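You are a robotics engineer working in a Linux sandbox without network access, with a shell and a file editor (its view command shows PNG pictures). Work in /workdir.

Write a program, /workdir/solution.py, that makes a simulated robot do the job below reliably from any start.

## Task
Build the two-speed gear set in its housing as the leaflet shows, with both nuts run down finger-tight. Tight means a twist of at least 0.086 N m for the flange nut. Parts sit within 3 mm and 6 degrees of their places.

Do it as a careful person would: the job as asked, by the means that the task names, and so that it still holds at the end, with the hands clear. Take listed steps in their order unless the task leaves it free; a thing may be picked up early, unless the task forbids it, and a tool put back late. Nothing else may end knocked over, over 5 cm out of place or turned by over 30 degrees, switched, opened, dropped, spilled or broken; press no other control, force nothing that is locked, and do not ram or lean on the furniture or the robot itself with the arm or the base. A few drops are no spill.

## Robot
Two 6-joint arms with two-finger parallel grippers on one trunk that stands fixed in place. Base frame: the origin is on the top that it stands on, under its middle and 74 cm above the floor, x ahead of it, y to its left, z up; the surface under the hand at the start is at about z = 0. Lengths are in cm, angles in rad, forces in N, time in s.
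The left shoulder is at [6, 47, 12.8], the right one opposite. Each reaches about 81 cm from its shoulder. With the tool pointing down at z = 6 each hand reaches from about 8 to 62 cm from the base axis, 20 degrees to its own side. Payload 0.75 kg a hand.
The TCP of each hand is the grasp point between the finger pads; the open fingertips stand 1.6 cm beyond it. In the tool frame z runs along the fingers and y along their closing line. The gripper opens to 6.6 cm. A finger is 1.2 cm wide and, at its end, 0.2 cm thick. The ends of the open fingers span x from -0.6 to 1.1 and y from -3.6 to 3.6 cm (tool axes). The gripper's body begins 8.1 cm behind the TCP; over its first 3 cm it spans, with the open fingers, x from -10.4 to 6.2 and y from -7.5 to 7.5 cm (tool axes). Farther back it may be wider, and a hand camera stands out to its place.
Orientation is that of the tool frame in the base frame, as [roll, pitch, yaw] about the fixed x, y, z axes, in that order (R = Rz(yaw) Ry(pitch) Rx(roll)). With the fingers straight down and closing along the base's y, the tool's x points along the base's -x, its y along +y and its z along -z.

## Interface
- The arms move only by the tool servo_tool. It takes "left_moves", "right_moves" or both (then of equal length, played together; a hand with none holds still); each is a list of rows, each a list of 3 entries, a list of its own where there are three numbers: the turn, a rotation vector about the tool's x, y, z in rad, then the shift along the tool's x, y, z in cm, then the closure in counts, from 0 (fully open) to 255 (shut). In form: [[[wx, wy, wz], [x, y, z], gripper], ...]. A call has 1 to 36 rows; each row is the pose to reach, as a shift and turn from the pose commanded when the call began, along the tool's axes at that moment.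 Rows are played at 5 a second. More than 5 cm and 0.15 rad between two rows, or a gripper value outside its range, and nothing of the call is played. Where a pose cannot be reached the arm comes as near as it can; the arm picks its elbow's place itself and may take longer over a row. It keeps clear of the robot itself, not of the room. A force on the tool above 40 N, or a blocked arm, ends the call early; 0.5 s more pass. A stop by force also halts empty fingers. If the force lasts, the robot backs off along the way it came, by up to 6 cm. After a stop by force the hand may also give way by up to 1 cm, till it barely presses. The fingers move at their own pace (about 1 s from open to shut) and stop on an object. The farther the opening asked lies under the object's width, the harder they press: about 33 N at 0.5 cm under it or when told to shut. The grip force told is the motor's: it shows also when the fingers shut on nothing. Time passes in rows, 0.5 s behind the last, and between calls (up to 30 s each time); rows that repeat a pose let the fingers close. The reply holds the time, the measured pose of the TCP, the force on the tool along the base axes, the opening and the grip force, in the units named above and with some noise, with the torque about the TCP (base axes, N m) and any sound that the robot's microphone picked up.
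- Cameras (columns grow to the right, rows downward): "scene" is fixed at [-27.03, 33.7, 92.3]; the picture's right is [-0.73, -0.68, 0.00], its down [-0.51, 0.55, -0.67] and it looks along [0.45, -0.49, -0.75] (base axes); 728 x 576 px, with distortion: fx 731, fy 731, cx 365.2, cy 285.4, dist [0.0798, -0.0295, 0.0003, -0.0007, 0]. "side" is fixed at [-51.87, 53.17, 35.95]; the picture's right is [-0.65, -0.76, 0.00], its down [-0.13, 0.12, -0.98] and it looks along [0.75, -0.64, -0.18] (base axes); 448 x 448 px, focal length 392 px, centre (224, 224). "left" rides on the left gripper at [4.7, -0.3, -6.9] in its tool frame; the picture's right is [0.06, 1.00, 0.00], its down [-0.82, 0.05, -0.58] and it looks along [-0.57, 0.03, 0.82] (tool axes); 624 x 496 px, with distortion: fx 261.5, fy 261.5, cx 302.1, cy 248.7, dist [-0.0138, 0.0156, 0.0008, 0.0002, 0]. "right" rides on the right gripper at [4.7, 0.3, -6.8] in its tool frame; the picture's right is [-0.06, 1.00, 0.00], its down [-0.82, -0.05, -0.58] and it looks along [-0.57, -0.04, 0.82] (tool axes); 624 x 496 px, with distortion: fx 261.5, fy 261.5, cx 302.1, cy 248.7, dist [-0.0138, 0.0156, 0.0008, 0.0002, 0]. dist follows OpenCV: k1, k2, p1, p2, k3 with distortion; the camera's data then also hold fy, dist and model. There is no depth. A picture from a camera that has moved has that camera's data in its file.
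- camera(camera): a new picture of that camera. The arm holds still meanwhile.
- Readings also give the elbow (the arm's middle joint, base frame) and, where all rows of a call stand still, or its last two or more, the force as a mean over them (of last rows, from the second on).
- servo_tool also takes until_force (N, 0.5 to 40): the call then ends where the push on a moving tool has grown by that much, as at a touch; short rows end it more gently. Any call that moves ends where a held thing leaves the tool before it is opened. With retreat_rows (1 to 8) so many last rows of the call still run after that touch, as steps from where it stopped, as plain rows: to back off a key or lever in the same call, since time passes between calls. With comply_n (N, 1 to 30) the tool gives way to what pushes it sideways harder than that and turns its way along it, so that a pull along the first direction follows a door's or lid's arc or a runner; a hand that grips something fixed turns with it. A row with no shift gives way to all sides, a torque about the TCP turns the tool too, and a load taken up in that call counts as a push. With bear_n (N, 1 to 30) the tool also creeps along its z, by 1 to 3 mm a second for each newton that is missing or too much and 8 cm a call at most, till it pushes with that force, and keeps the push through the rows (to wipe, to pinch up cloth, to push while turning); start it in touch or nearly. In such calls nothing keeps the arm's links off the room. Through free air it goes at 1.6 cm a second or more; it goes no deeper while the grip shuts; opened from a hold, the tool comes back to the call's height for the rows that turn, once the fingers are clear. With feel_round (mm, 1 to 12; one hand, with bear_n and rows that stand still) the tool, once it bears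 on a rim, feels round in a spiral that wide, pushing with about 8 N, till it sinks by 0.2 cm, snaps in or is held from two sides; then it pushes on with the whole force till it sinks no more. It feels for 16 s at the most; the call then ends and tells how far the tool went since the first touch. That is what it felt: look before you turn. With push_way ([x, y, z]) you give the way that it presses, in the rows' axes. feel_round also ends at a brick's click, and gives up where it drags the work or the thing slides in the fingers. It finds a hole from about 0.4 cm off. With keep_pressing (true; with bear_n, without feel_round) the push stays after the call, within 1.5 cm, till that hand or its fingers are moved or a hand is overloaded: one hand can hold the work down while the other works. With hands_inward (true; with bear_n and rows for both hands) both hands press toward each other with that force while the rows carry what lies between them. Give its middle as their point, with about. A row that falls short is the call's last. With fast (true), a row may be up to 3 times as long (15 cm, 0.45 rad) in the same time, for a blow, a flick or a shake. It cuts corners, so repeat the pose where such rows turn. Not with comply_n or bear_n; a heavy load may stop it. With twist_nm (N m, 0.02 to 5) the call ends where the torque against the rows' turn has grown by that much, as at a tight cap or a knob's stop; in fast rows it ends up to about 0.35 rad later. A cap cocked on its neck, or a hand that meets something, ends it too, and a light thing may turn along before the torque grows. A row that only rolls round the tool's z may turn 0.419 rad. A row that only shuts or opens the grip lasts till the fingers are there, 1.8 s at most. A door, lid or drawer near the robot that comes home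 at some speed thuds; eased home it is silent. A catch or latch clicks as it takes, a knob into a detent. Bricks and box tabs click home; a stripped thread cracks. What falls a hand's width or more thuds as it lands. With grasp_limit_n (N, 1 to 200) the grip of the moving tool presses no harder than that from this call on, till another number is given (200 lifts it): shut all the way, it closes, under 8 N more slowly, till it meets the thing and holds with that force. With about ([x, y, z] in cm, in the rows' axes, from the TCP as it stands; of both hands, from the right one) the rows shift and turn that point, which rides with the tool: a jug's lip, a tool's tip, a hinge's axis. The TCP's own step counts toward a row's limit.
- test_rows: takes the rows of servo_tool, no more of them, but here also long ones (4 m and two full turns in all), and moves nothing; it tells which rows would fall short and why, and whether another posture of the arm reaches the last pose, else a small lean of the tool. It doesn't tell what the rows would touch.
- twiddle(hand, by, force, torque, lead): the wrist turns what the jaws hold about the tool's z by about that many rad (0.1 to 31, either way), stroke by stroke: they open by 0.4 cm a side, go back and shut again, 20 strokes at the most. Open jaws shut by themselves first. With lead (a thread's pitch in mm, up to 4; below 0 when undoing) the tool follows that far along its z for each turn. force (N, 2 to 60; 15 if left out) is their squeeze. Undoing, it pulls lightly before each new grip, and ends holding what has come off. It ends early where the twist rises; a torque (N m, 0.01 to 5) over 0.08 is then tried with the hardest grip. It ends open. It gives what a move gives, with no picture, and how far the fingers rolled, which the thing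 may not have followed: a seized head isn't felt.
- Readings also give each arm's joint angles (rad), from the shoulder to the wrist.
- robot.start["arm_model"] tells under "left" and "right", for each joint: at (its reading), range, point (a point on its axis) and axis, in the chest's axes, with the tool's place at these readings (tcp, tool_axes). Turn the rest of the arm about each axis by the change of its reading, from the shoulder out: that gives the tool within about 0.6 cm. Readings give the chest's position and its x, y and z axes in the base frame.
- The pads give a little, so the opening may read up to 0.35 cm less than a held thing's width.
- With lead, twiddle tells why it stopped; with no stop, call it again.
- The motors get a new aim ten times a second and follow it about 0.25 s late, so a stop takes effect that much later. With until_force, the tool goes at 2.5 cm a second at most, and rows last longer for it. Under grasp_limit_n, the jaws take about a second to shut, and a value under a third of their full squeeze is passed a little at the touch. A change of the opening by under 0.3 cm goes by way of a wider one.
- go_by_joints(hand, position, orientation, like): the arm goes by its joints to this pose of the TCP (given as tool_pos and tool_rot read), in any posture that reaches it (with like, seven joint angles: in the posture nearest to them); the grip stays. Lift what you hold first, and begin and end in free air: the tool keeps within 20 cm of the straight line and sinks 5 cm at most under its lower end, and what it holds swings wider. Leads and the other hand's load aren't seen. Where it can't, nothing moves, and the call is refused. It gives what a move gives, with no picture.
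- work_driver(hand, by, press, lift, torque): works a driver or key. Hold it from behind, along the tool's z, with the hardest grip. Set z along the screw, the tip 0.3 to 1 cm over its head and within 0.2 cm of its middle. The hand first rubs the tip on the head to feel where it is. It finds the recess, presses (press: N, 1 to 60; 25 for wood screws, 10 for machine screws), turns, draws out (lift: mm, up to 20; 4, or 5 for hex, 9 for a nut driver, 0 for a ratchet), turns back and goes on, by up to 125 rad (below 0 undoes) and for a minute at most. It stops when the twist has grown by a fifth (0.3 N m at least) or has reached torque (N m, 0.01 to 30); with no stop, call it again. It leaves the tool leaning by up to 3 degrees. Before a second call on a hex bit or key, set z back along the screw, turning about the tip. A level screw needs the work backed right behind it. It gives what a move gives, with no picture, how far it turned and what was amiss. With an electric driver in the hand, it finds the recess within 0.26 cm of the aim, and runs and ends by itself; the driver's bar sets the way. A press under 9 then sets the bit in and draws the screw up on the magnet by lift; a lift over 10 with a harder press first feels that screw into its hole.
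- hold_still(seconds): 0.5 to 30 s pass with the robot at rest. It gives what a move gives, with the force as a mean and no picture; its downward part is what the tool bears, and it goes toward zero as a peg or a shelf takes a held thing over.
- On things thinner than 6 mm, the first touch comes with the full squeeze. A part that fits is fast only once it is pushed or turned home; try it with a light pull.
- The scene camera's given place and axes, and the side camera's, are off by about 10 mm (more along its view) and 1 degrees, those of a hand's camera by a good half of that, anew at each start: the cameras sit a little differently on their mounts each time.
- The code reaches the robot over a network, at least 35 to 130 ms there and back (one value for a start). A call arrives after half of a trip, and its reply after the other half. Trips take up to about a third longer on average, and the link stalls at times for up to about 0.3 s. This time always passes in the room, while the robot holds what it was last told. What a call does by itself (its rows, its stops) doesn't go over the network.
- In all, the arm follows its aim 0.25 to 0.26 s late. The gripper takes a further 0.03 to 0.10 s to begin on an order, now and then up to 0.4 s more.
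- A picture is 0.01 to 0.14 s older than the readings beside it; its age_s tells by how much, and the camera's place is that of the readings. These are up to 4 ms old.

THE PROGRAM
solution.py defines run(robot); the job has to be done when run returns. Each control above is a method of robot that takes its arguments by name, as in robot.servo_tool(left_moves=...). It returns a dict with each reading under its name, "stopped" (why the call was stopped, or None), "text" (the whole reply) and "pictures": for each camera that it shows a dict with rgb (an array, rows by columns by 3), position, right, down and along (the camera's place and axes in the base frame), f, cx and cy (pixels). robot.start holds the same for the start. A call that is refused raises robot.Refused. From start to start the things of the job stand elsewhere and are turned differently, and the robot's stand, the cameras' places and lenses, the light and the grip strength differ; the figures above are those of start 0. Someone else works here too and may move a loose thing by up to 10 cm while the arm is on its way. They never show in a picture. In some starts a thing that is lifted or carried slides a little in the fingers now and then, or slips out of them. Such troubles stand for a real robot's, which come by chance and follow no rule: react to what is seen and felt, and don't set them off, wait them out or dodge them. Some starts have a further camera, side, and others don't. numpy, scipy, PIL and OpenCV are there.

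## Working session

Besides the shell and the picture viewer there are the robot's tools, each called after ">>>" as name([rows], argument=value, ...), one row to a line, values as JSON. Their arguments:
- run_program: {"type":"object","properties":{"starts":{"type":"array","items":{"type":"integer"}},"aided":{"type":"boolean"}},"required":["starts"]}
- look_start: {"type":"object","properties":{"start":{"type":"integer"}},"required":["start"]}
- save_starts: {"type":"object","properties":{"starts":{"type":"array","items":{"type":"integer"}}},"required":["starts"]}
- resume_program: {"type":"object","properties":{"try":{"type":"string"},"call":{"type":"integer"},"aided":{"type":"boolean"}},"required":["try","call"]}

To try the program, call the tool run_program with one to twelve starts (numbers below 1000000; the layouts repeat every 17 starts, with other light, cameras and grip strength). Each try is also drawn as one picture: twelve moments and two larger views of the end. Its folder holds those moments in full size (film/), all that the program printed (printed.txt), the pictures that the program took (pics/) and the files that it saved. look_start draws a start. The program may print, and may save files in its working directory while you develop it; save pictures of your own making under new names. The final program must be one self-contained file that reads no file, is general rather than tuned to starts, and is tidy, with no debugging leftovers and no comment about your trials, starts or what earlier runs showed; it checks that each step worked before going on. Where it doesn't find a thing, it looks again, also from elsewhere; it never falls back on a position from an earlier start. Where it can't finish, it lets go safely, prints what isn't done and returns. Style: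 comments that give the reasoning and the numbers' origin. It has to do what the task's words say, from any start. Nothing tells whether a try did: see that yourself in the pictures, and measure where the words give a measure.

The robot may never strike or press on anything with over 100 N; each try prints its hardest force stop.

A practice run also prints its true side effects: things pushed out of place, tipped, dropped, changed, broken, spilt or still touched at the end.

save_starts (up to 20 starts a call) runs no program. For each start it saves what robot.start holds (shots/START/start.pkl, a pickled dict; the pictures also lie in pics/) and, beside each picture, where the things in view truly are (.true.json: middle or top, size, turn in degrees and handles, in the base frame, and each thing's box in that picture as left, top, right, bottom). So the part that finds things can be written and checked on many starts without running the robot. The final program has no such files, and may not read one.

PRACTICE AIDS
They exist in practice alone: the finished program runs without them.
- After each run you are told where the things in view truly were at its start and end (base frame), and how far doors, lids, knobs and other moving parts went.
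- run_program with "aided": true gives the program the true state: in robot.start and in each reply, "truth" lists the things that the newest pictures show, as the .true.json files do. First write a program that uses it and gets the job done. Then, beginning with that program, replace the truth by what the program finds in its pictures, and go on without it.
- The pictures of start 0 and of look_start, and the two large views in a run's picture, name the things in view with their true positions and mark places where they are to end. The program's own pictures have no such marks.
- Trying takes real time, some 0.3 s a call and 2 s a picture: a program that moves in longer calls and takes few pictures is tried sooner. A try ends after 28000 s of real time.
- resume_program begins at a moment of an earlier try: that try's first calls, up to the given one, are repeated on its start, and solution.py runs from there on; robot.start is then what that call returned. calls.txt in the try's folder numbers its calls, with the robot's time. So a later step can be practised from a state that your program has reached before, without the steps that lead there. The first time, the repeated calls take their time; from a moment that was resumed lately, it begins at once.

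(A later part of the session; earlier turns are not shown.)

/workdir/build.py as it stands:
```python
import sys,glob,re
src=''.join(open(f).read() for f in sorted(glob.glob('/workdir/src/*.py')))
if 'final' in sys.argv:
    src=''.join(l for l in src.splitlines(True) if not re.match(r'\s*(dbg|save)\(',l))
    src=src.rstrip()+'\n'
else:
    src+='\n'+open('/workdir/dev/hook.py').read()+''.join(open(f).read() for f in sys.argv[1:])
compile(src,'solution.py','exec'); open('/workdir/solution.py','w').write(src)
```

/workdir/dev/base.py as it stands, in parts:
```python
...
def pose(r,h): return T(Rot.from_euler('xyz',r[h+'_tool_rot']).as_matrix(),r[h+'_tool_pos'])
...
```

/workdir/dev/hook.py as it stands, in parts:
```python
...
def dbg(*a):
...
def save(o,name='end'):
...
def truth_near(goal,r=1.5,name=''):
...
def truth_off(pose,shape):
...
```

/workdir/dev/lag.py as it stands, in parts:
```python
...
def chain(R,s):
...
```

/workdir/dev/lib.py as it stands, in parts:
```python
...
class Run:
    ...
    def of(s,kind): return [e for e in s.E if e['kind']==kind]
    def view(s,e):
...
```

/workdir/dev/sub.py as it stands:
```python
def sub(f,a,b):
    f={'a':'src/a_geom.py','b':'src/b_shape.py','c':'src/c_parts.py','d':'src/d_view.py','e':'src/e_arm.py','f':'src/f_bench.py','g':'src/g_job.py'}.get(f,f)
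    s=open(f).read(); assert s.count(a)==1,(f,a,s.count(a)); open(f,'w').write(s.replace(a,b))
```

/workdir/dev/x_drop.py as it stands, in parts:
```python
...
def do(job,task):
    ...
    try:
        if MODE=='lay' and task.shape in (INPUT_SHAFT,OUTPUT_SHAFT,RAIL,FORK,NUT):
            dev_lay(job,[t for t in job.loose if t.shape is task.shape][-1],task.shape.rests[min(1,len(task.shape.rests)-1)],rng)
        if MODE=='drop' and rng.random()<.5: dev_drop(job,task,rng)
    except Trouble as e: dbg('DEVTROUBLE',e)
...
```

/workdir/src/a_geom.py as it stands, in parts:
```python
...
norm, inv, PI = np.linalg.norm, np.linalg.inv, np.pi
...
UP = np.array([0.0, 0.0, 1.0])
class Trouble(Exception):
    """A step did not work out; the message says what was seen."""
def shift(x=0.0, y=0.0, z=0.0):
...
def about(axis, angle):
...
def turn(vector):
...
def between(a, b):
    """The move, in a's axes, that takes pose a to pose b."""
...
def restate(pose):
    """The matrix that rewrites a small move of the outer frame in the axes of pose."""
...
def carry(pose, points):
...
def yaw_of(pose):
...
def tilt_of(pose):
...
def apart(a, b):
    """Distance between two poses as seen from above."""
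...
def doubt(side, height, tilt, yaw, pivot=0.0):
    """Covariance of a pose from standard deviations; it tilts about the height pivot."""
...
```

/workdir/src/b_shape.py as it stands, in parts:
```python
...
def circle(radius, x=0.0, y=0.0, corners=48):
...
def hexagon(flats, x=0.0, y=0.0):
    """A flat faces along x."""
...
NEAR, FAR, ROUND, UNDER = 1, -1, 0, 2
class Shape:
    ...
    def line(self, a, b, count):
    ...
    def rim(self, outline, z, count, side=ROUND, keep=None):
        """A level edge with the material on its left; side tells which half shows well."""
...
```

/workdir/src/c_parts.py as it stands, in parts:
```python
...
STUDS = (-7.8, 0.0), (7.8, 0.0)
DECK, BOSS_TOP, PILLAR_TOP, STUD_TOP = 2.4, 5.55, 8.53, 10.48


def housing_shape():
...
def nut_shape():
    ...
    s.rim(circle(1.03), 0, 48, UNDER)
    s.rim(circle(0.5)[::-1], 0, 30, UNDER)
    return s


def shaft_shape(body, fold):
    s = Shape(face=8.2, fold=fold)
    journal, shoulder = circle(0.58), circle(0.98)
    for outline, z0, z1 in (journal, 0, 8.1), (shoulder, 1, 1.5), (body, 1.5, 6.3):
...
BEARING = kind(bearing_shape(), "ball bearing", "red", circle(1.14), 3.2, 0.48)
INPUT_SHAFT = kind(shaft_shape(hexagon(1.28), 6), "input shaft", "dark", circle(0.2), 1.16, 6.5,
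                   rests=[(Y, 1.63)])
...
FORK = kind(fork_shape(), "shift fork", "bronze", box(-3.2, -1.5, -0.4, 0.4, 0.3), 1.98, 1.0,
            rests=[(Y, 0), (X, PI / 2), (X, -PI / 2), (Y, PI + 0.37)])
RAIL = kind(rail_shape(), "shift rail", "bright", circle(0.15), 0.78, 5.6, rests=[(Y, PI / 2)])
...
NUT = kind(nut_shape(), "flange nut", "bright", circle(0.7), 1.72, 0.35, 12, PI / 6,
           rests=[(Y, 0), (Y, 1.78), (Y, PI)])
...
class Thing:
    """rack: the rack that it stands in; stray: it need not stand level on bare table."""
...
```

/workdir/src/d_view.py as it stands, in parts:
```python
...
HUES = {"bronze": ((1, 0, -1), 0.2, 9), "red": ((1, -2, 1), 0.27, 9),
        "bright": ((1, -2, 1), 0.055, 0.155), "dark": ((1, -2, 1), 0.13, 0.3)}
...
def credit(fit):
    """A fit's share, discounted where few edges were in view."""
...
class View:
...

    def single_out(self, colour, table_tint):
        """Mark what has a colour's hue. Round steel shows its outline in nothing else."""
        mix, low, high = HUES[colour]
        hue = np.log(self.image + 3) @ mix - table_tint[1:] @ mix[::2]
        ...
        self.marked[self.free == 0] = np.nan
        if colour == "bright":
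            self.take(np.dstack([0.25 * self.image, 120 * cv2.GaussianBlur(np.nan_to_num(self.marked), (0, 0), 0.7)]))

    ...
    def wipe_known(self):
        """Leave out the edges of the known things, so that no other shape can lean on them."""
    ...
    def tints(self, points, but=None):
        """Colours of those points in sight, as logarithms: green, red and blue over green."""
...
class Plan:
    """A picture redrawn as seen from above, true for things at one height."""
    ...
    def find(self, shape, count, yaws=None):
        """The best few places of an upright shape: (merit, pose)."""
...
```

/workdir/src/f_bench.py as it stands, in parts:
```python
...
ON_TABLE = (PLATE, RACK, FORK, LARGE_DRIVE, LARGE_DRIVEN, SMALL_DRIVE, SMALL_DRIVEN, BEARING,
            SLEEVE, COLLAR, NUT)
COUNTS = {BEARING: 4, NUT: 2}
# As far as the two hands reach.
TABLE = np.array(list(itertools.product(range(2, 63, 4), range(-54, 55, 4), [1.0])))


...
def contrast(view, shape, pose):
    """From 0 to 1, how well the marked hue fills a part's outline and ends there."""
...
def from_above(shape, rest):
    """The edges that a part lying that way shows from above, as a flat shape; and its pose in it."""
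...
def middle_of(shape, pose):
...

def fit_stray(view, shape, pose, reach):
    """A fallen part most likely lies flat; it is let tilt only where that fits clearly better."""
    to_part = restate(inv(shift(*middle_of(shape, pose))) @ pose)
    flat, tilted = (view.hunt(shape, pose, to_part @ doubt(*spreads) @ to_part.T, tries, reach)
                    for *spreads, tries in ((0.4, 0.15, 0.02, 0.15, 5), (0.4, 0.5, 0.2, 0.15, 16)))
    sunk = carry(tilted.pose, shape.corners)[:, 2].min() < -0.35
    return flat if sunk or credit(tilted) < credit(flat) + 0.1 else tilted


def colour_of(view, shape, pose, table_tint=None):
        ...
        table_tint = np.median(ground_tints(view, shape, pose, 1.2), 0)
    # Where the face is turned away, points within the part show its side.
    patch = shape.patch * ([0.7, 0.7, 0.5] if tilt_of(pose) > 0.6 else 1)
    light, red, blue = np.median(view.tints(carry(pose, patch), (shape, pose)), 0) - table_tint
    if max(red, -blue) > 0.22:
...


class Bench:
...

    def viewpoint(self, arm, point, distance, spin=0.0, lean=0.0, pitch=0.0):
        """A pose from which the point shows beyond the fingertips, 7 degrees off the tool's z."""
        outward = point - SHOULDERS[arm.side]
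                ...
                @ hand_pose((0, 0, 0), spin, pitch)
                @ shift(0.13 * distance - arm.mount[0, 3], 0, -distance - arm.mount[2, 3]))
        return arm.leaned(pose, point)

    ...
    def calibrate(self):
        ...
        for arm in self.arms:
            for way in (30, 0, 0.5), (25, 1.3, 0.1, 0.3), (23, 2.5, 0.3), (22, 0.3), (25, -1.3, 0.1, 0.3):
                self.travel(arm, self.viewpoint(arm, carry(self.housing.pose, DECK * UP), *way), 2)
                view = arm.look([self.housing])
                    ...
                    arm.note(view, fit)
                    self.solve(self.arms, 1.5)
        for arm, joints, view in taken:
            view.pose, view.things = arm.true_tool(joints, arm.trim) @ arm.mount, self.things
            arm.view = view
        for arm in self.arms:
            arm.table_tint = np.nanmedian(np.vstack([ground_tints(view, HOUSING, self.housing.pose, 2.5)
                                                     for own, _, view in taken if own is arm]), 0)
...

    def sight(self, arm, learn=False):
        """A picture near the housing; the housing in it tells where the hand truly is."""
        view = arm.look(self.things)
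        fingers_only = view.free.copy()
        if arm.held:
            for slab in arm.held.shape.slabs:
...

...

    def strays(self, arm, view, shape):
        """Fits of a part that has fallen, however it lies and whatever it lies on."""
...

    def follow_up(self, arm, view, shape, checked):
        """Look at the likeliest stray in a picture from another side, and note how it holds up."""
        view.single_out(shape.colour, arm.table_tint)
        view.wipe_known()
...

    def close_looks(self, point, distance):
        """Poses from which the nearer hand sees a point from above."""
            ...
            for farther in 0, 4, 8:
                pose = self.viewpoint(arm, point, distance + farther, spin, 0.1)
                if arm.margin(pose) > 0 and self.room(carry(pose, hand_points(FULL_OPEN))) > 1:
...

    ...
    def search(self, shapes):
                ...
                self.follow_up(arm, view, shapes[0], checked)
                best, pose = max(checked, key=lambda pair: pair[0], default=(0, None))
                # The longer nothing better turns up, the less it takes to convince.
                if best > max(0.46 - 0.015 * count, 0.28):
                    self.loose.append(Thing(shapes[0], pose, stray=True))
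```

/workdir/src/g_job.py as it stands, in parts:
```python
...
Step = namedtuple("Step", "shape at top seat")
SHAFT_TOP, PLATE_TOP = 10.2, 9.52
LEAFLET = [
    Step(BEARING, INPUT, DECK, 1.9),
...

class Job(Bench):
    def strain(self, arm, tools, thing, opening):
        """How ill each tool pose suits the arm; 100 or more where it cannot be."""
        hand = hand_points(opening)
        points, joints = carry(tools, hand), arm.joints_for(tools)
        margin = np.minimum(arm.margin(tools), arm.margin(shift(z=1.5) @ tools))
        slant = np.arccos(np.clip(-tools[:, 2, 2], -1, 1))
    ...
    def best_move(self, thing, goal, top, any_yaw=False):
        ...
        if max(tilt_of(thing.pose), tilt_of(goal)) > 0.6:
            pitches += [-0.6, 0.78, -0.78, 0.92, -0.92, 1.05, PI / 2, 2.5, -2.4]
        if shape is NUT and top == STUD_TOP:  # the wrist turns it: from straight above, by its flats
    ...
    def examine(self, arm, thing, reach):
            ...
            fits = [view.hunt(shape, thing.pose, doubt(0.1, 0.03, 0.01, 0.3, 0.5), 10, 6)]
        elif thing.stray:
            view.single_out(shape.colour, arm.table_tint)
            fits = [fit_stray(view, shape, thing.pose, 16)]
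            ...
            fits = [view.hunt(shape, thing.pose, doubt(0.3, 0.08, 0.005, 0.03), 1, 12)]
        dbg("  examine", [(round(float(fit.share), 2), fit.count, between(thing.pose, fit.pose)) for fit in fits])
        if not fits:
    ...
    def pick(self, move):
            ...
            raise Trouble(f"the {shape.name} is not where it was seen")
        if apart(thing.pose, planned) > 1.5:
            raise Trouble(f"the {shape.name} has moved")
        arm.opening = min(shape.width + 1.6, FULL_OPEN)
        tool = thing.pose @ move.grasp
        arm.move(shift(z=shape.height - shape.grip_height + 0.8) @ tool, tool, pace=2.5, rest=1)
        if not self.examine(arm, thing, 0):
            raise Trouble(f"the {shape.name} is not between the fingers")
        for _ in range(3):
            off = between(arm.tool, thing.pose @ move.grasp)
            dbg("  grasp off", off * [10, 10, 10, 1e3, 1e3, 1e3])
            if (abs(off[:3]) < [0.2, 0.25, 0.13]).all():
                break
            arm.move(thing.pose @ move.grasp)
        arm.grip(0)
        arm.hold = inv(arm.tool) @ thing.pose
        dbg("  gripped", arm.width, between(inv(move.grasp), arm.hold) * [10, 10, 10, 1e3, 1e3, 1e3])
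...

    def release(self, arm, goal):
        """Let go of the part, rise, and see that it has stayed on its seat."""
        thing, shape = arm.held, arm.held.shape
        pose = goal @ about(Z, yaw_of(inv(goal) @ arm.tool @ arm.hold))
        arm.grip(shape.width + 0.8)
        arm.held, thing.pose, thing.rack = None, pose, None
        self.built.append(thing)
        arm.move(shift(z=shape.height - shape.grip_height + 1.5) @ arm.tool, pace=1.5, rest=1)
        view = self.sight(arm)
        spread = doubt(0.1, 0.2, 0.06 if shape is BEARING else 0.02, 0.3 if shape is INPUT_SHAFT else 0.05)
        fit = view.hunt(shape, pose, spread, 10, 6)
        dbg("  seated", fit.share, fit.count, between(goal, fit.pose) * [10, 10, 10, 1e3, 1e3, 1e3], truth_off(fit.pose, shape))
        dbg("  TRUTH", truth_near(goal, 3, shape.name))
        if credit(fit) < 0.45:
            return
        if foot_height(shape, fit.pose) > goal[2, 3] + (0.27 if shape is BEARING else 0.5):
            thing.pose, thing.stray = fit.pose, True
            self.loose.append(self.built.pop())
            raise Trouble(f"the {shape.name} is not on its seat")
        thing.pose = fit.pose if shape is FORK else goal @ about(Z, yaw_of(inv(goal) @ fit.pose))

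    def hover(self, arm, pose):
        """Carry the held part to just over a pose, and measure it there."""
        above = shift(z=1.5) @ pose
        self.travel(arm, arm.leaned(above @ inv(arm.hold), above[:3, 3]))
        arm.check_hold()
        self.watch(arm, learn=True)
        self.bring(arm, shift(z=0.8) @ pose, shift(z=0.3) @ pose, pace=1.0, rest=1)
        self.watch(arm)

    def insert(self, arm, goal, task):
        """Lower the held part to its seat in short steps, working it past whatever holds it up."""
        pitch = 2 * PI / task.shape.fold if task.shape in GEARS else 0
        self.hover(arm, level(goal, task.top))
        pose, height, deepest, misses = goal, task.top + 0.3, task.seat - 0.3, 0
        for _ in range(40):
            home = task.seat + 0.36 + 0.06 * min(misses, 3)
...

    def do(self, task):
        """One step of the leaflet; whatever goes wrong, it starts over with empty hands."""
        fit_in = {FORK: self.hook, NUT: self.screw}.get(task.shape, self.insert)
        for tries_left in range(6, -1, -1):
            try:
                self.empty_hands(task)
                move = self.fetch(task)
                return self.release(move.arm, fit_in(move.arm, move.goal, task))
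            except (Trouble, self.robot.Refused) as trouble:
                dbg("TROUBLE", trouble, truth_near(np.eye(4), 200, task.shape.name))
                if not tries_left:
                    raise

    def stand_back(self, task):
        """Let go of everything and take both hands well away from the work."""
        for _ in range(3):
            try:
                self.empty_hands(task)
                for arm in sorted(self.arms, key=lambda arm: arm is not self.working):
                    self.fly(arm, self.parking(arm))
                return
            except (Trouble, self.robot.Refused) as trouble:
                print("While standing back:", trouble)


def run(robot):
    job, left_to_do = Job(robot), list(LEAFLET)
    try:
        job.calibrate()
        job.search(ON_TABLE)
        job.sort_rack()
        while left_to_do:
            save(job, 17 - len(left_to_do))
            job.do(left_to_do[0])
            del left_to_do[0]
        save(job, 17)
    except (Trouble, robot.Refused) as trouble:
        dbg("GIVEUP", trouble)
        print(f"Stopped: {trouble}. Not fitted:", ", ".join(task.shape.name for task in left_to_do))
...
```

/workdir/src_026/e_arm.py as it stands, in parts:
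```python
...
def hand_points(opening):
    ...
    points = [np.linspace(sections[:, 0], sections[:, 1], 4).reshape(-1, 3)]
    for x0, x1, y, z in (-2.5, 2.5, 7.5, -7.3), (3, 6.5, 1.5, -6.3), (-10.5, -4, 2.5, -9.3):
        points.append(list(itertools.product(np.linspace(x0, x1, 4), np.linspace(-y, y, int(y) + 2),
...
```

```bash
cd /workdir && cp -r src src_029 && python - <<'E'
exec(open('dev/sub.py').read())
sub('e',"(-10.5, -4, 2.5, -9.3)","(-11, -4, 3.5, -9.2)")
sub('c',"""    s.rim(circle(0.5)[::-1], 0, 30, UNDER)
    return s


def shaft""","""    s.rim(circle(0.5)[::-1], 0, 30, UNDER)
    for corner in hexagon(1.72):
        s.line([*corner, 0.1], [*corner, 1.1], 6)
    return s


def shaft""")
sub('d','''    def single_out(self, colour, table_tint):
        """Mark what has a colour's hue. Round steel shows its outline in nothing else."""
        mix, low, high = HUES[colour]''','''    def single_out(self, shape, table_tint):
        """Mark what has a part's hue. Round steel shows its outline in nothing else."""
        mix, low, high = HUES[shape.colour]''')
sub('d','if colour == "bright":','if shape.colour == "bright" and not shape.fold:')
s=open('src/f_bench.py').read().replace('single_out(shape.colour,','single_out(shape,'); open('src/f_bench.py','w').write(s)
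s=open('src/g_job.py').read().replace('single_out(shape.colour,','single_out(shape,'); open('src/g_job.py','w').write(s)
sub('f','''def fit_stray(view, shape, pose, reach):
    """A fallen part most likely lies flat; it is let tilt only where that fits clearly better."""
    to_part = restate(inv(shift(*middle_of(shape, pose))) @ pose)
    flat, tilted = (view.hunt(shape, pose, to_part @ doubt(*spreads) @ to_part.T, tries, reach)
                    for *spreads, tries in ((0.4, 0.15, 0.02, 0.15, 5), (0.4, 0.5, 0.2, 0.15, 16)))
''','''def settled(shape, pose):
    """The nearest pose in which the part rests on the table, if there is one close by."""
    rolls = about(Z, shape.headings * (shape.fold != 1))
    ups = np.vstack([(rest @ rolls)[:, 2, :3] for rest in shape.rests]) @ pose[:3, :3].T
    middle = shift(*middle_of(shape, pose))
    flat = middle @ turn(np.cross(ups[ups[:, 2].argmax()], UP)) @ inv(middle) @ pose
    gap = carry(flat, shape.corners)[:, 2].min()
    return shift(z=-gap) @ flat if gap < 0.6 and ups[:, 2].max() > 0.9 else pose


def fit_stray(view, shape, pose, reach):
    """A fallen part most likely lies flat; it is let tilt only where that fits clearly better."""
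    def hunt(start, spread, tries):
        to_part = restate(inv(shift(*middle_of(shape, start))) @ start)
        return view.hunt(shape, start, to_part @ spread @ to_part.T + doubt(0, 0, 0, 0.2 * (shape.fold > 1)), tries, reach)

    flat = hunt(settled(shape, pose), doubt(0.4, 0.05, 0.005, 0.15), 8)
    tilted = hunt(pose, doubt(0.4, 0.5, 0.2, 0.15), 16)
''')
E
cat dev/stray.py; cat dev/plan.py
```

```text
import sys; sys.path.insert(0,'/workdir/dev')
exec(open('/workdir/dev/lib.py').read())
ims=[]
CASES={'028_start4':[(0,SLEEVE,[67,69]),(4,RAIL,[94,96,98,101,103,108,112,124,129,146,187]),(5,OUTPUT_SHAFT,[216,221,224,226,231]),(6,INPUT_SHAFT,[246,248])],
'028_start6':[(0,SLEEVE,[69,71]),(1,COLLAR,[98,100,102,105,107]),(4,RAIL,[137,139,141,145,150,159,166]),(5,OUTPUT_SHAFT,[184,189,191,193,199,212]),(6,INPUT_SHAFT,[226])]}
for run in sys.argv[1:]:
    R=Run(run)
    for k,shape,ids in CASES[run]:
        job=R.state(k); job.loose=[t for t in job.loose if t.shape is not shape]
        for n in ids:
            e=[e for e in R.of('look') if e['view'].startswith('%d_'%n)][0]
            v=R.view(e); v.things=job.things; arm=[a for a in job.arms if a.side in e['view']][0]; arm.joints=e['joints']; t=time.time()
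            v.single_out(shape.colour,arm.table_tint); v.wipe_known()
            F=sorted([(job.evidence(v,shape,f),f) for f in job.strays(arm,v,shape)],key=lambda p:-p[0])
            print(n,shape.name,'%.1fs'%(time.time()-t),*['%.2f(%.2f) %s'%(e,credit(f),middle_of(shape,f.pose).round(1)) for e,f in F[:3]],sep='  ')
            if F: ims.append(draw(v,[(shape,F[0][1].pose)],2,310,text='%d %.2f'%(n,F[0][0]),mask=False))
    mont(ims,6,'v/%s.png'%run[-1])
import sys; sys.path.insert(0,'/workdir/dev')
exec(open('/workdir/dev/lib.py').read())
class Fake:
    def __init__(s,k): s.start=start(k)
    def hold_still(s,**k): return s.start
    def camera(s,**k): return s.start
def fakejob(k):
    j=Job(Fake(k)); v=View(j.robot.start['pictures']['scene']); x,y=max([v.fit(HOUSING, pose @ about(Z, yaw), doubt(1, 1, 0.03, 0.05), (6, 4, 3, 2, 1.5)) for _, pose in Plan(v, (29, -2), 16, HOUSING.face, 0.25).find(HOUSING, 1,[-PI/2]) for yaw in (0,)],key=credit).pose[:2,3]; j.housing.pose=shift(round((x-1)/5)*5+1,round(y/5)*5)@about(Z,-PI/2)
    class R: name='start%d'%k
    j.loose=[Thing(globals()[n],M) for n,M in truelayout(R)]
    return j
if __name__=='__main__':
  for k in range(17):
    j=fakejob(k); o=[]
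    for task in LEAFLET:
        c=[t for t in j.loose if t.shape is task.shape]
        if not c: continue
        m=min((j.best_move(t,j.goal(task),task.top,any_yaw=task.shape in (NUT,INPUT_SHAFT)) for t in c),key=lambda m:m.cost)
        o.append('%s:%s%.1f/%.2f'%(NAMES[id(task.shape)][:4].lower(),m.arm.side[0],m.cost,tilt_of(m.grasp@DOWN))+(str(m.thing.pose[:2,3].round().astype(int)) if m.cost>50 else ''))
        if m.cost<1.5: o.pop()
        if task.shape is not NUT: j.loose.remove(m.thing); m.thing.pose=m.goal; j.built.append(m.thing)
    print(k,j.housing.pose[:2,3],*o)
```

```bash
cd /workdir && ls runs/029_start4/im | sort -n | awk -F_ '$1>=422 && $1<=445' | tr '\n' ' '; W=250 ./lg 029_start4 | awk -F'[][ ]' '$2>=422 && $2<=430' | grep -o "flange nut \[.*" | head -2; python - <<'E'
exec(open('dev/sub.py').read())
sub('dev/stray.py',"CASES={","CASES={'029_start6':[(15,NUT,[429,431,433,435,455,457,462,464]),(9,RAIL,[283,285])],'029_start4':[(15,NUT,[425,427,429,431,433]),(9,RAIL,[284,286,288,290,297,299])],\n")
sub('dev/stray.py',"v.single_out(shape.colour,","v.single_out(shape,")
sub('dev/stray.py',"            e=[e for e in R.of('look') if e['view'].startswith('%d_'%n)][0]","            e=[e for e in R.of('look') if int(e['view'].split('_')[0])>=n][0]")
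E
python dev/stray.py 029_start6 > /tmp/a & python dev/stray.py 029_start4; wait; cat /tmp/a; python -c "
import cv2,numpy as np
a=cv2.imread('v/4.png');b=cv2.imread('v/6.png');cv2.imwrite('v/a.png',cv2.resize(np.vstack([a,b]),None,fx=.85,fy=.85,interpolation=cv2.INTER_AREA))"
```

```text
426_right.png 428_right.png 430_right.png 432_right.png 435_right.png 437_right.png 439_right.png 441_right.png 443_right.png 445_right.png flange nut [40.9, 15.3] z[0.0, 1.0] tilt0 yaw118.0']
flange nut [40.9, 15.3] z[0.0, 1.0] tilt0 yaw118.0']
425  flange nut  6.6s  0.27(0.36) [37.1 -6.9  1.7]  0.24(0.39) [37.  -6.4  0.5]  0.21(0.29) [37.1 -6.9  1.7]
427  flange nut  8.5s  0.37(0.58) [ 39.4 -15.5   1. ]  0.30(0.49) [ 39.6 -15.7   1. ]  0.30(0.36) [ 39.4 -16.    0.5]
429  flange nut  8.7s  0.57(0.59) [ 39.6 -15.7   1. ]  0.42(0.59) [ 39.5 -15.8   1.5]  0.30(0.38) [ 39.6 -16.2   0.9]
431  flange nut  9.1s  0.34(0.59) [ 39.6 -15.7   1. ]  0.32(0.36) [ 39.4 -15.5   0.9]  0.31(0.47) [ 39.5 -16.    0.9]
433  flange nut  5.2s  0.31(0.65) [ 39.5 -15.8   0.9]  0.14(0.25) [ 39.3 -16.    0.9]  0.11(0.38) [ 40.6 -15.7   0.9]
284  shift rail  7.6s  0.75(0.62) [32.2 21.7  0.4]  0.64(0.48) [32.1 21.6  0.4]  0.60(0.51) [32.8 21.6  0.4]
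286  shift rail  6.9s  0.60(0.45) [32.3 21.6  0.4]  0.56(0.42) [32.2 21.6  0.4]  0.32(0.22) [34.  21.3  0.4]
288  shift rail  7.2s  0.64(0.45) [32.4 21.6  0.4]  0.59(0.40) [32.3 21.6  0.4]  0.47(0.33) [33.3 21.5  0.3]
290  shift rail  8.2s  0.72(0.74) [33.1 21.4  0.4]  0.66(0.64) [33.5 21.4  0.4]  0.60(0.62) [31.9 21.6  0.4]
297  shift rail  6.7s  0.49(0.41) [32.4 22.2  0.4]  0.44(0.40) [32.5 22.1  0.4]  0.20(0.31) [37.5 14.5  0.4]
299  shift rail  7.2s  0.58(0.41) [32.4 22.1  0.4]  0.55(0.40) [32.3 22.2  0.4]  0.34(0.25) [34.  21.8  0.4]
429  flange nut  8.3s  0.35(0.65) [26.  -4.5  2.2]  0.32(0.44) [24.9 10.   0.5]  0.32(0.47) [24.5 10.3  0.6]
431  flange nut  7.1s  0.37(0.67) [24.6 10.3  0.9]  0.36(0.70) [24.7 10.4  0.9]  0.34(0.44) [24.9 10.6  0.9]
433  flange nut  6.4s  0.46(0.66) [24.5 10.3  0.9]  0.38(0.68) [24.8 10.2  1.2]  0.38(0.42) [24.8 10.4  0.9]
435  flange nut  6.2s  0.36(0.61) [24.6 10.2  0.9]  0.34(0.68) [24.7 10.4  0.9]  0.34(0.42) [24.4 10.   1.5]
455  flange nut  12.0s  0.51(0.52) [39.2  4.7  0.6]  0.25(0.65) [24.6 10.3  0.8]  0.22(0.32) [40.2  4.4  0.5]
457  flange nut  4.8s  0.14(0.33) [38.6  8.7  2.3]  0.12(0.26) [37.8  8.6  2.3]  0.00(0.37) [37.6  8.5  2.7]
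462  flange nut  8.5s  0.50(0.77) [24.1 10.6  0.9]  0.49(0.74) [24.1 10.6  0.9]  0.35(0.41) [24.  10.9  0.5]
464  flange nut  8.1s  0.39(0.46) [24.3 10.9  1.3]  0.38(0.62) [24.  10.6  0.9]  0.37(0.56) [24.4 10.5  1.3]
283  shift rail  7.3s  0.72(0.67) [19.7 17.8  0.3]  0.71(0.67) [19.8 17.9  0.3]  0.51(0.54) [19.5 16.6  0.4]
285  shift rail  7.1s  0.73(0.70) [19.8 17.9  0.4]  0.69(0.69) [19.8 17.8  0.4]  0.59(0.61) [20.  18.7  0.4]
```

View /workdir/v/a.png

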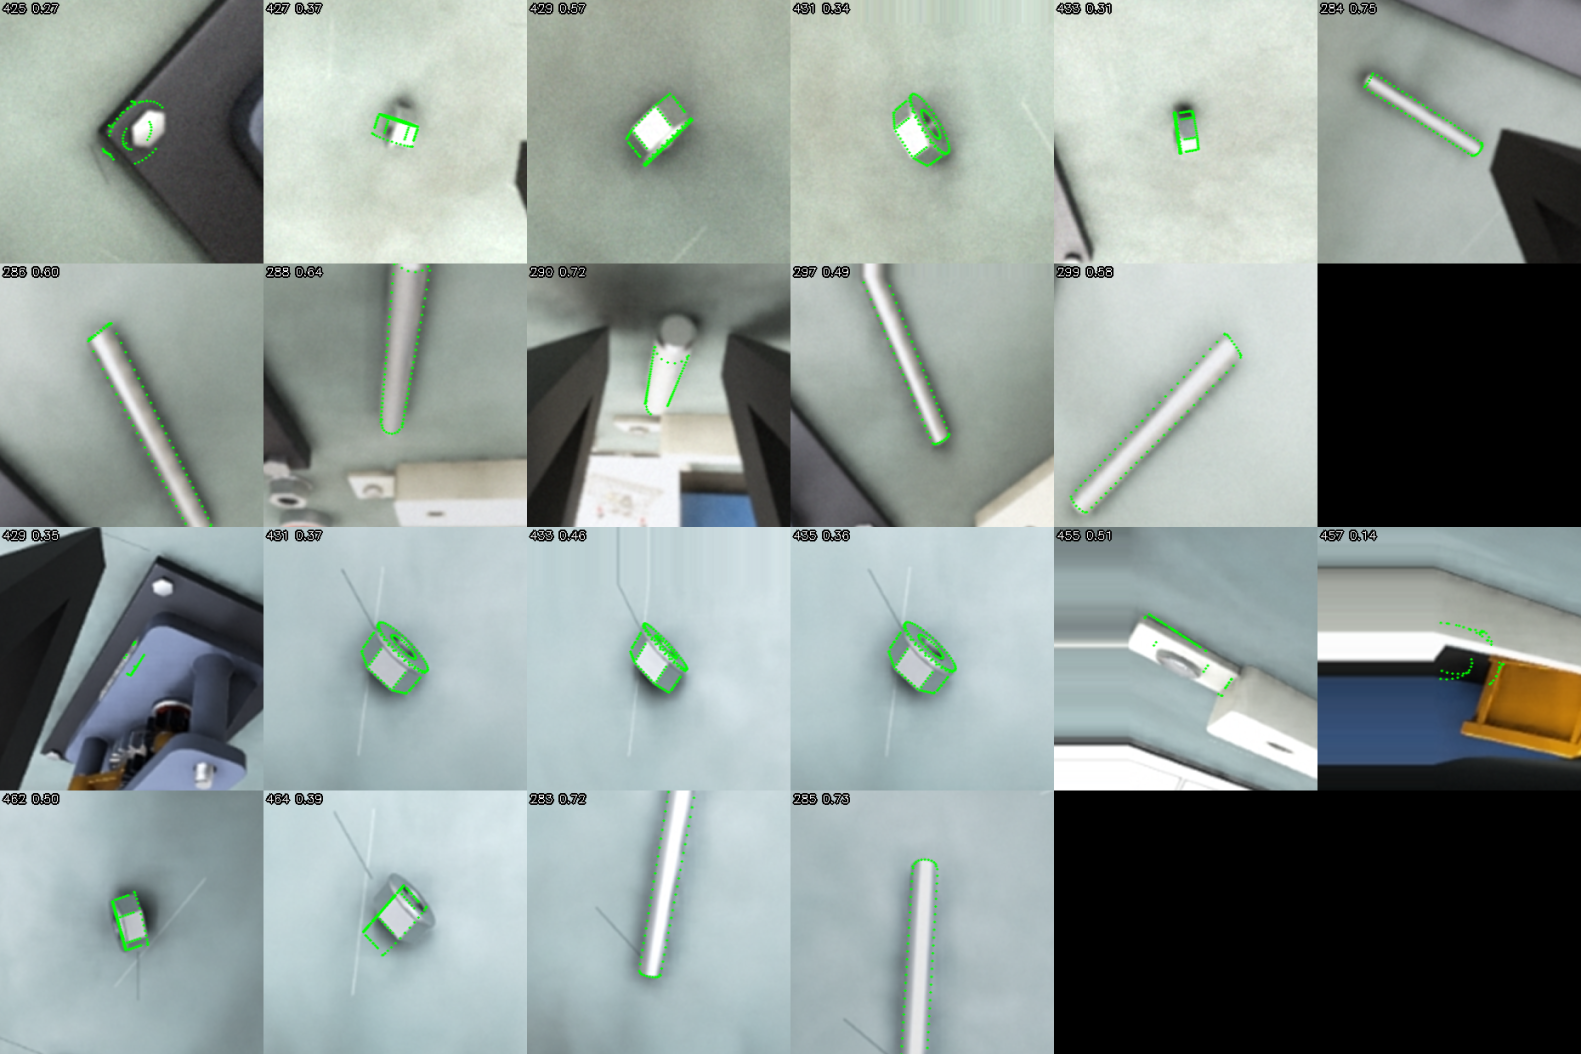

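```bash
cd /workdir && python - <<'E'
exec(open('dev/sub.py').read())
s=open('src/f_bench.py').read()
a=s.index('    def strays(self'); b=s.index('    def close_looks')
s=s[:a]+'''    def strays(self, view, shape, middle, reach):
        """Fits of a fallen part, however it lies and whatever it lies on; the likeliest first."""
        fits = []
        for rest in shape.rests:
            flat, rest = from_above(shape, rest)
            # It may lie on the table, the housing's base, its deck or the plate, or ring a shaft.
            for ground in (0, 1.2, DECK, PLATE_TOP) + (4, 6, 8) * (flat is shape):
                plan = Plan(view, middle, reach, ground + flat.face, 0.125)
                quarters = [0] if flat is shape else range(4)
                for (merit, place), quarter in itertools.product(plan.find(flat, 2 + int(reach / 2)), quarters):
                    pose = place @ about(Z, quarter * PI / 2) @ rest
                    if (merit > 0.15 and self.could_lie(shape, pose, 0.9)
                            and contrast(view, shape, pose) > 0.25):
                        fits.append(fit_stray(view, shape, pose, 6))
        return sorted(fits, key=lambda fit: -self.evidence(view, shape, fit))

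    def follow_up(self, arm, view, shape, checked):
        """Look at the likeliest stray in a picture from another side, and note how it holds up."""
        view.single_out(shape, arm.table_tint)
        view.wipe_known()
        fits = [fit for fit in self.strays(view, shape, arm.tool[:3, 3], 18)
                if sum(apart(fit.pose, clue.pose) < 2.5 for clue in checked) < 2]
        dbg("  strays", [(round(float(self.evidence(view, shape, fit)), 2), fit.pose[:3, 3], round(float(tilt_of(fit.pose)), 2)) for fit in fits[:2]], truth_near(np.eye(4), 200, shape.name))
        if not fits or self.evidence(view, shape, fits[0]) < 0.25:
            return
        middle = middle_of(shape, fits[0].pose)
        looks = list(self.close_looks(middle, 16))
        if not looks:
            return
        other, pose = max(looks, key=lambda look: apart(look[1] @ look[0].mount, view.pose))
        self.travel(other, pose)
        closer = other.look(self.things)
        closer.single_out(shape, other.table_tint)
        closer.wipe_known()
        rivals = [fit for fit in fits if norm(middle_of(shape, fit.pose) - middle) < 2.5][:4]
        clues = []
        for rival in rivals + self.strays(closer, shape, middle, max(shape.radius, shape.height / 2) + 2)[:4]:
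            second = fit_stray(closer, shape, rival.pose, 12)
            first = view.hunt(shape, second.pose, arm.spread(second.pose), 1, 4)
            evidence = min(self.evidence(view, shape, first), self.evidence(closer, shape, second))
            clues.append(Clue(evidence, credit(first) * credit(second), second.pose))
        checked.append(max(clues, key=lambda clue: clue.evidence * clue.edges))
        dbg("  checked", *checked[-1][:2], checked[-1].pose[:3, 3], checked[-1].pose[:3, 2], truth_off(checked[-1].pose, shape))

'''+s[b:]
open('src/f_bench.py','w').write(s)
sub('f','''                best, pose = max(checked, key=lambda pair: pair[0], default=(0, None))
                # The longer nothing better turns up, the less it takes to convince.
                if best > max(0.46 - 0.015 * count, 0.28):
                    self.loose.append(Thing(shapes[0], pose, stray=True))
''','''                # The longer nothing better turns up, the less it takes to convince.
                clues = [clue for clue in checked if clue.evidence > max(0.46 - 0.015 * count, 0.28)]
                if clues:
                    best = max(clues, key=lambda clue: clue.evidence * clue.edges)
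                    self.loose.append(Thing(shapes[0], best.pose, stray=True))
''')
sub('f','''COUNTS = {BEARING: 4, NUT: 2}
''','''COUNTS = {BEARING: 4, NUT: 2}
# A fallen part as two pictures show it: what speaks for it at all, and how well its edges fit.
Clue = namedtuple("Clue", "evidence edges pose")
''')
sub('f','''    def viewpoint(self, arm, point, distance, spin=0.0, lean=0.0, pitch=0.0):
        """A pose from which the point shows beyond the fingertips, 7 degrees off the tool's z."""''','''    def viewpoint(self, arm, point, distance, spin=0.0, lean=0.0, pitch=0.0, slope=0.13):
        """A pose from which the point shows at that slope to the tool's z; the fingertips are at 0.5."""''')
sub('f',"shift(0.13 * distance","shift(slope * distance")
sub('f',"distance + farther, spin, 0.1)","distance + farther, spin, 0.1, slope=0.33)")
sub('c',"DECK, BOSS_TOP, PILLAR_TOP, STUD_TOP = 2.4, 5.55, 8.53, 10.48\n","DECK, BOSS_TOP, PILLAR_TOP, STUD_TOP = 2.4, 5.55, 8.53, 10.48\nSHAFT_TOP, PLATE_TOP = 10.2, 9.52\n")
sub('g',"SHAFT_TOP, PLATE_TOP = 10.2, 9.52\n","")
sub('f','''    # Where the face is turned away, points within the part show its side.
    patch = shape.patch * ([0.7, 0.7, 0.5] if tilt_of(pose) > 0.6 else 1)
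    light, red, blue = np.median(view.tints(carry(pose, patch), (shape, pose)), 0) - table_tint''','''    light, red, blue = np.median(view.tints(carry(pose, shape.patch), (shape, pose)), 0) - table_tint''')
sub('g',"pitches += [-0.6, 0.78, -0.78, 0.92, -0.92, 1.05, PI / 2, 2.5, -2.4]","pitches += [0.78, 0.92, 1.05, PI / 2, 2.5]")

# examine
s=open('src/g_job.py').read()
a=s.index('        elif thing.stray:\n            view.single_out'); b=s.index('        dbg("  examine"')
s=s[:a]+'''        elif reach and shape in ON_TABLE:
            view.things.remove(thing)
            plan = Plan(view, thing.pose[:3, 3], reach + shape.radius, shape.face, 0.125)
            fits = [fit for fit in self.candidates(arm, view, shape, plan)
                    if self.room(fit.pose[None, :3, 3], thing) > 0.5]
            thing.stray &= not fits
        if not fits and thing.stray:
            view.single_out(shape, arm.table_tint)
            fits = [fit_stray(view, shape, thing.pose, 16)]
        elif not fits:  # close to it, or from a slanted hand, a finger may hide half of the part
            fit = view.hunt(shape, thing.pose, doubt(0.35, 0.08, 0.005, 0.04), 3, 20 if reach else 12)
            fits = [fit] * bool(credit(fit) > 0.55 or not reach)
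'''+s[b:]
open('src/g_job.py','w').write(s)
sub('g','''        view = arm.look(self.things)
        shape = thing.shape
        if thing.rack:''','''        view, shape, fits = arm.look(self.things), thing.shape, []
        if thing.rack:''')
sub('g','''        if apart(thing.pose, planned) > 1.5:
''','''        if apart(thing.pose, planned) > 1.5 or tilt_of(inv(planned) @ thing.pose) > 0.15:
''')
sub('g','''        arm.move(shift(z=shape.height - shape.grip_height + 0.8) @ tool, tool, pace=2.5, rest=1)
        if not self.examine(arm, thing, 0):
            raise Trouble(f"the {shape.name} is not between the fingers")
        for _ in range(3):
            off = between(arm.tool, thing.pose @ move.grasp)
            dbg("  grasp off", off * [10, 10, 10, 1e3, 1e3, 1e3])
            if (abs(off[:3]) < [0.2, 0.25, 0.13]).all():
                break
            arm.move(thing.pose @ move.grasp)
        arm.grip(0)
''','''        if not arm.move(shift(z=shape.height - shape.grip_height + 0.8) @ tool, tool, pace=2.5, rest=1):
            raise Trouble(f"the hand was stopped on its way down to the {shape.name}")
        if not self.examine(arm, thing, 0):
            raise Trouble(f"the {shape.name} is not between the fingers")
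        before = np.inf
        for _ in range(3):
            off = abs(between(arm.tool, thing.pose @ move.grasp)[:3] / [0.2, 0.25, 0.13]).max()
            dbg("  grasp off", between(arm.tool, thing.pose @ move.grasp) * [10, 10, 10, 1e3, 1e3, 1e3])
            if off < 1:
                break
            if off > 0.8 * before:  # the fingertips stand on the table: ease off, or they drag
                arm.grip(arm.opening)
                break
            before = off
            arm.move(thing.pose @ move.grasp)
        arm.grip(0)
''')

# release / inspect
s=open('src/g_job.py').read()
a=s.index('    def release(self'); b=s.index('    def hover(')
s=s[:a]+'''    def release(self, arm, goal):
        """Let go of the part on its seat, and rise."""
        thing, shape = arm.held, arm.held.shape
        pose = goal @ about(Z, yaw_of(inv(goal) @ arm.tool @ arm.hold))
        arm.grip(shape.width + 0.8)
        arm.held, thing.pose, thing.rack = None, pose, None
        self.built.append(thing)
        arm.move(shift(z=shape.height - shape.grip_height + 1.5) @ arm.tool, pace=1.5, rest=1)

    def inspect(self, arm):
        """See that the last part is on its seat; if not, it counts as loose or lost again."""
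        thing, task = self.built[-1], LEAFLET[len(self.built) - 1]
        shape, seat = thing.shape, self.goal(task)
        spread = doubt(0.1, 0.2, 0.06 if shape is BEARING else 0.02, 0.3 if shape is INPUT_SHAFT else 0.05)
        for arm, lookout in itertools.chain([(arm, None)], self.close_looks(carry(seat, shape.face * UP), 14)):
            if lookout is not None:
                arm.opening = FULL_OPEN
                self.travel(arm, lookout)
            view = self.sight(arm)
            fit = view.hunt(shape, thing.pose, spread, 10, 6)
            dbg("  seated", fit.share, fit.count, between(seat, fit.pose) * [10, 10, 10, 1e3, 1e3, 1e3], truth_off(fit.pose, shape))
            # A hole has the same edges as the rod that should fill it, so the colour must agree too.
            if credit(fit) > 0.42 and colour_of(view, shape, fit.pose, arm.table_tint) == shape.colour:
                break
        else:
            self.lost_at = self.built.pop().pose[:2, 3]
            raise Trouble(f"the {shape.name} is not to be seen on its seat")
        dbg("  TRUTH", truth_near(seat, 3, shape.name))
        if (foot_height(shape, fit.pose) > task.seat + (0.27 if shape is BEARING else 0.5)
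                or apart(fit.pose, seat) > 0.4):
            thing.pose, thing.stray = fit.pose, True
            self.loose.append(self.built.pop())
            raise Trouble(f"the {shape.name} is not on its seat")
        thing.pose = fit.pose if shape is FORK else seat @ about(Z, yaw_of(inv(seat) @ fit.pose))

'''+s[b:]
a=s.index('    def do(self'); b=s.index('    def stand_back')
s=s[:a]+'''    def do(self, task):
        """One step of the leaflet, begun with empty hands."""
        self.empty_hands(task)
        if task.shape is RAIL and self.troubles[task]:  # a failed try may have pushed the fork
            self.inspect(self.working)
        move = self.fetch(task)
        fit_in = {FORK: self.hook, NUT: self.screw}.get(task.shape, self.insert)
        self.release(move.arm, fit_in(move.arm, move.goal, task))
        self.inspect(move.arm)

    def build(self):
        """Go through the leaflet; a step that goes wrong is begun again, six times at most."""
        while len(self.built) < len(LEAFLET):
            task = LEAFLET[len(self.built)]
            save(self, len(self.built)) if not self.troubles[task] else 0
            try:
                self.do(task)
            except (Trouble, self.robot.Refused) as trouble:
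                dbg("TROUBLE", trouble, truth_near(np.eye(4), 200, task.shape.name))
                self.troubles[task] += 1
                if self.troubles[task] > 6:
                    raise
        save(self, 17)

'''+s[b:]
a=s.index('def run(robot)')
s=s[:a]+'''def run(robot):
    job = Job(robot)
    try:
        job.calibrate()
        job.search(ON_TABLE)
        job.sort_rack()
        job.build()
    except (Trouble, robot.Refused) as trouble:
        dbg("GIVEUP", trouble)
        names = [task.shape.name for task in LEAFLET[len(job.built):]]
        print(f"Stopped: {trouble}. Not fitted: {', '.join(names)}.")
    job.stand_back(LEAFLET[min(len(job.built), len(LEAFLET) - 1)])
'''
s=s.replace('''class Job(Bench):
''','''class Job(Bench):
    def __init__(self, robot):
        super().__init__(robot)
        self.troubles = dict.fromkeys(LEAFLET, 0)

''')
open('src/g_job.py','w').write(s)
sub('dev/x_drop.py',"    try:\n        if MODE=='lay'","    try:\n        if job.troubles[task]: pass\n        elif MODE=='lay'")
sub('dev/x_drop.py',"        if MODE=='drop'","        elif MODE=='drop'")
E
grep -n "Job.do\|^Step" -r dev/*.py src | head
```

```text
dev/x_drop.py:26:_do=Job.do
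dev/x_drop.py:36:Job.do=do
src/g_job.py:7:Step = namedtuple("Step", "shape at top seat")
```

```bash
cd /workdir && python - <<'E'
exec(open('dev/sub.py').read())
sub('f','''            for way in (30, 0, 0.5), (25, 1.3, 0.1, 0.3), (23, 2.5, 0.3), (22, 0.3), (25, -1.3, 0.1, 0.3):
''','''            for way in 2 * [(30, 0, 0.5), (25, 1.3, 0.1, 0.3), (23, 2.5, 0.3), (22, 0.3), (25, -1.3, 0.1, 0.3)]:
''')
sub('f','''                    self.solve(self.arms, 1.5)
''','''                    self.solve(self.arms, 1.5)
                if len(arm.sightings) == 5:
                    break
            if len(arm.sightings) < 3:
                raise Trouble(f"the {arm.side} hand's camera does not make out the housing")
''')
E
python dev/plan.py | cut -c1-200; python build.py
```

```text
0 [ 31. -10.] outp:l2.3/0.45 smal:l1.9/0.30 rail:r2.1/0.45 smal:l5.3/0.45 bear:r2.4/0.45
1 [26.  5.]
2 [ 26. -10.] bear:l1.8/0.30 outp:l2.0/0.30 rail:r1.5/0.30 smal:l2.5/0.30 bear:l2.1/0.30
3 [26.  5.] plat:r1.7/0.00
4 [26.  5.]
5 [31.  0.] nut:l102.6/0.00[ 45 -10]
6 [ 31. -10.] bear:l2.4/0.30 outp:l2.3/0.45 smal:l1.7/0.30 rail:r2.1/0.45 bear:l2.5/0.45
7 [26. -5.] nut:r102.6/0.00[30 21]
8 [ 26. -10.] outp:l2.0/0.30 rail:r2.0/0.45 smal:l2.6/0.30 bear:l2.1/0.30 nut:l102.6/0.00[52  1] nut:r102.6/0.00[52  1]
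9 [31.  0.] nut:r102.6/0.00[35 33]
10 [31.  0.] nut:l101.6/0.00[42  0] nut:r101.7/0.00[42  0]
11 [31.  0.] smal:l1.8/0.30
12 [31.  0.] nut:r102.6/0.00[41  8]
13 [31.  5.] nut:l102.6/0.00[45 -5]
14 [ 31. -10.] bear:l2.4/0.30 outp:l2.3/0.45 rail:r2.1/0.45 smal:l4.9/0.45 bear:l2.4/0.45 nut:r102.6/0.00[35 10]
15 [31.  0.] nut:r102.6/0.00[50 22]
16 [31.  0.] nut:r102.6/0.00[20 13]
```

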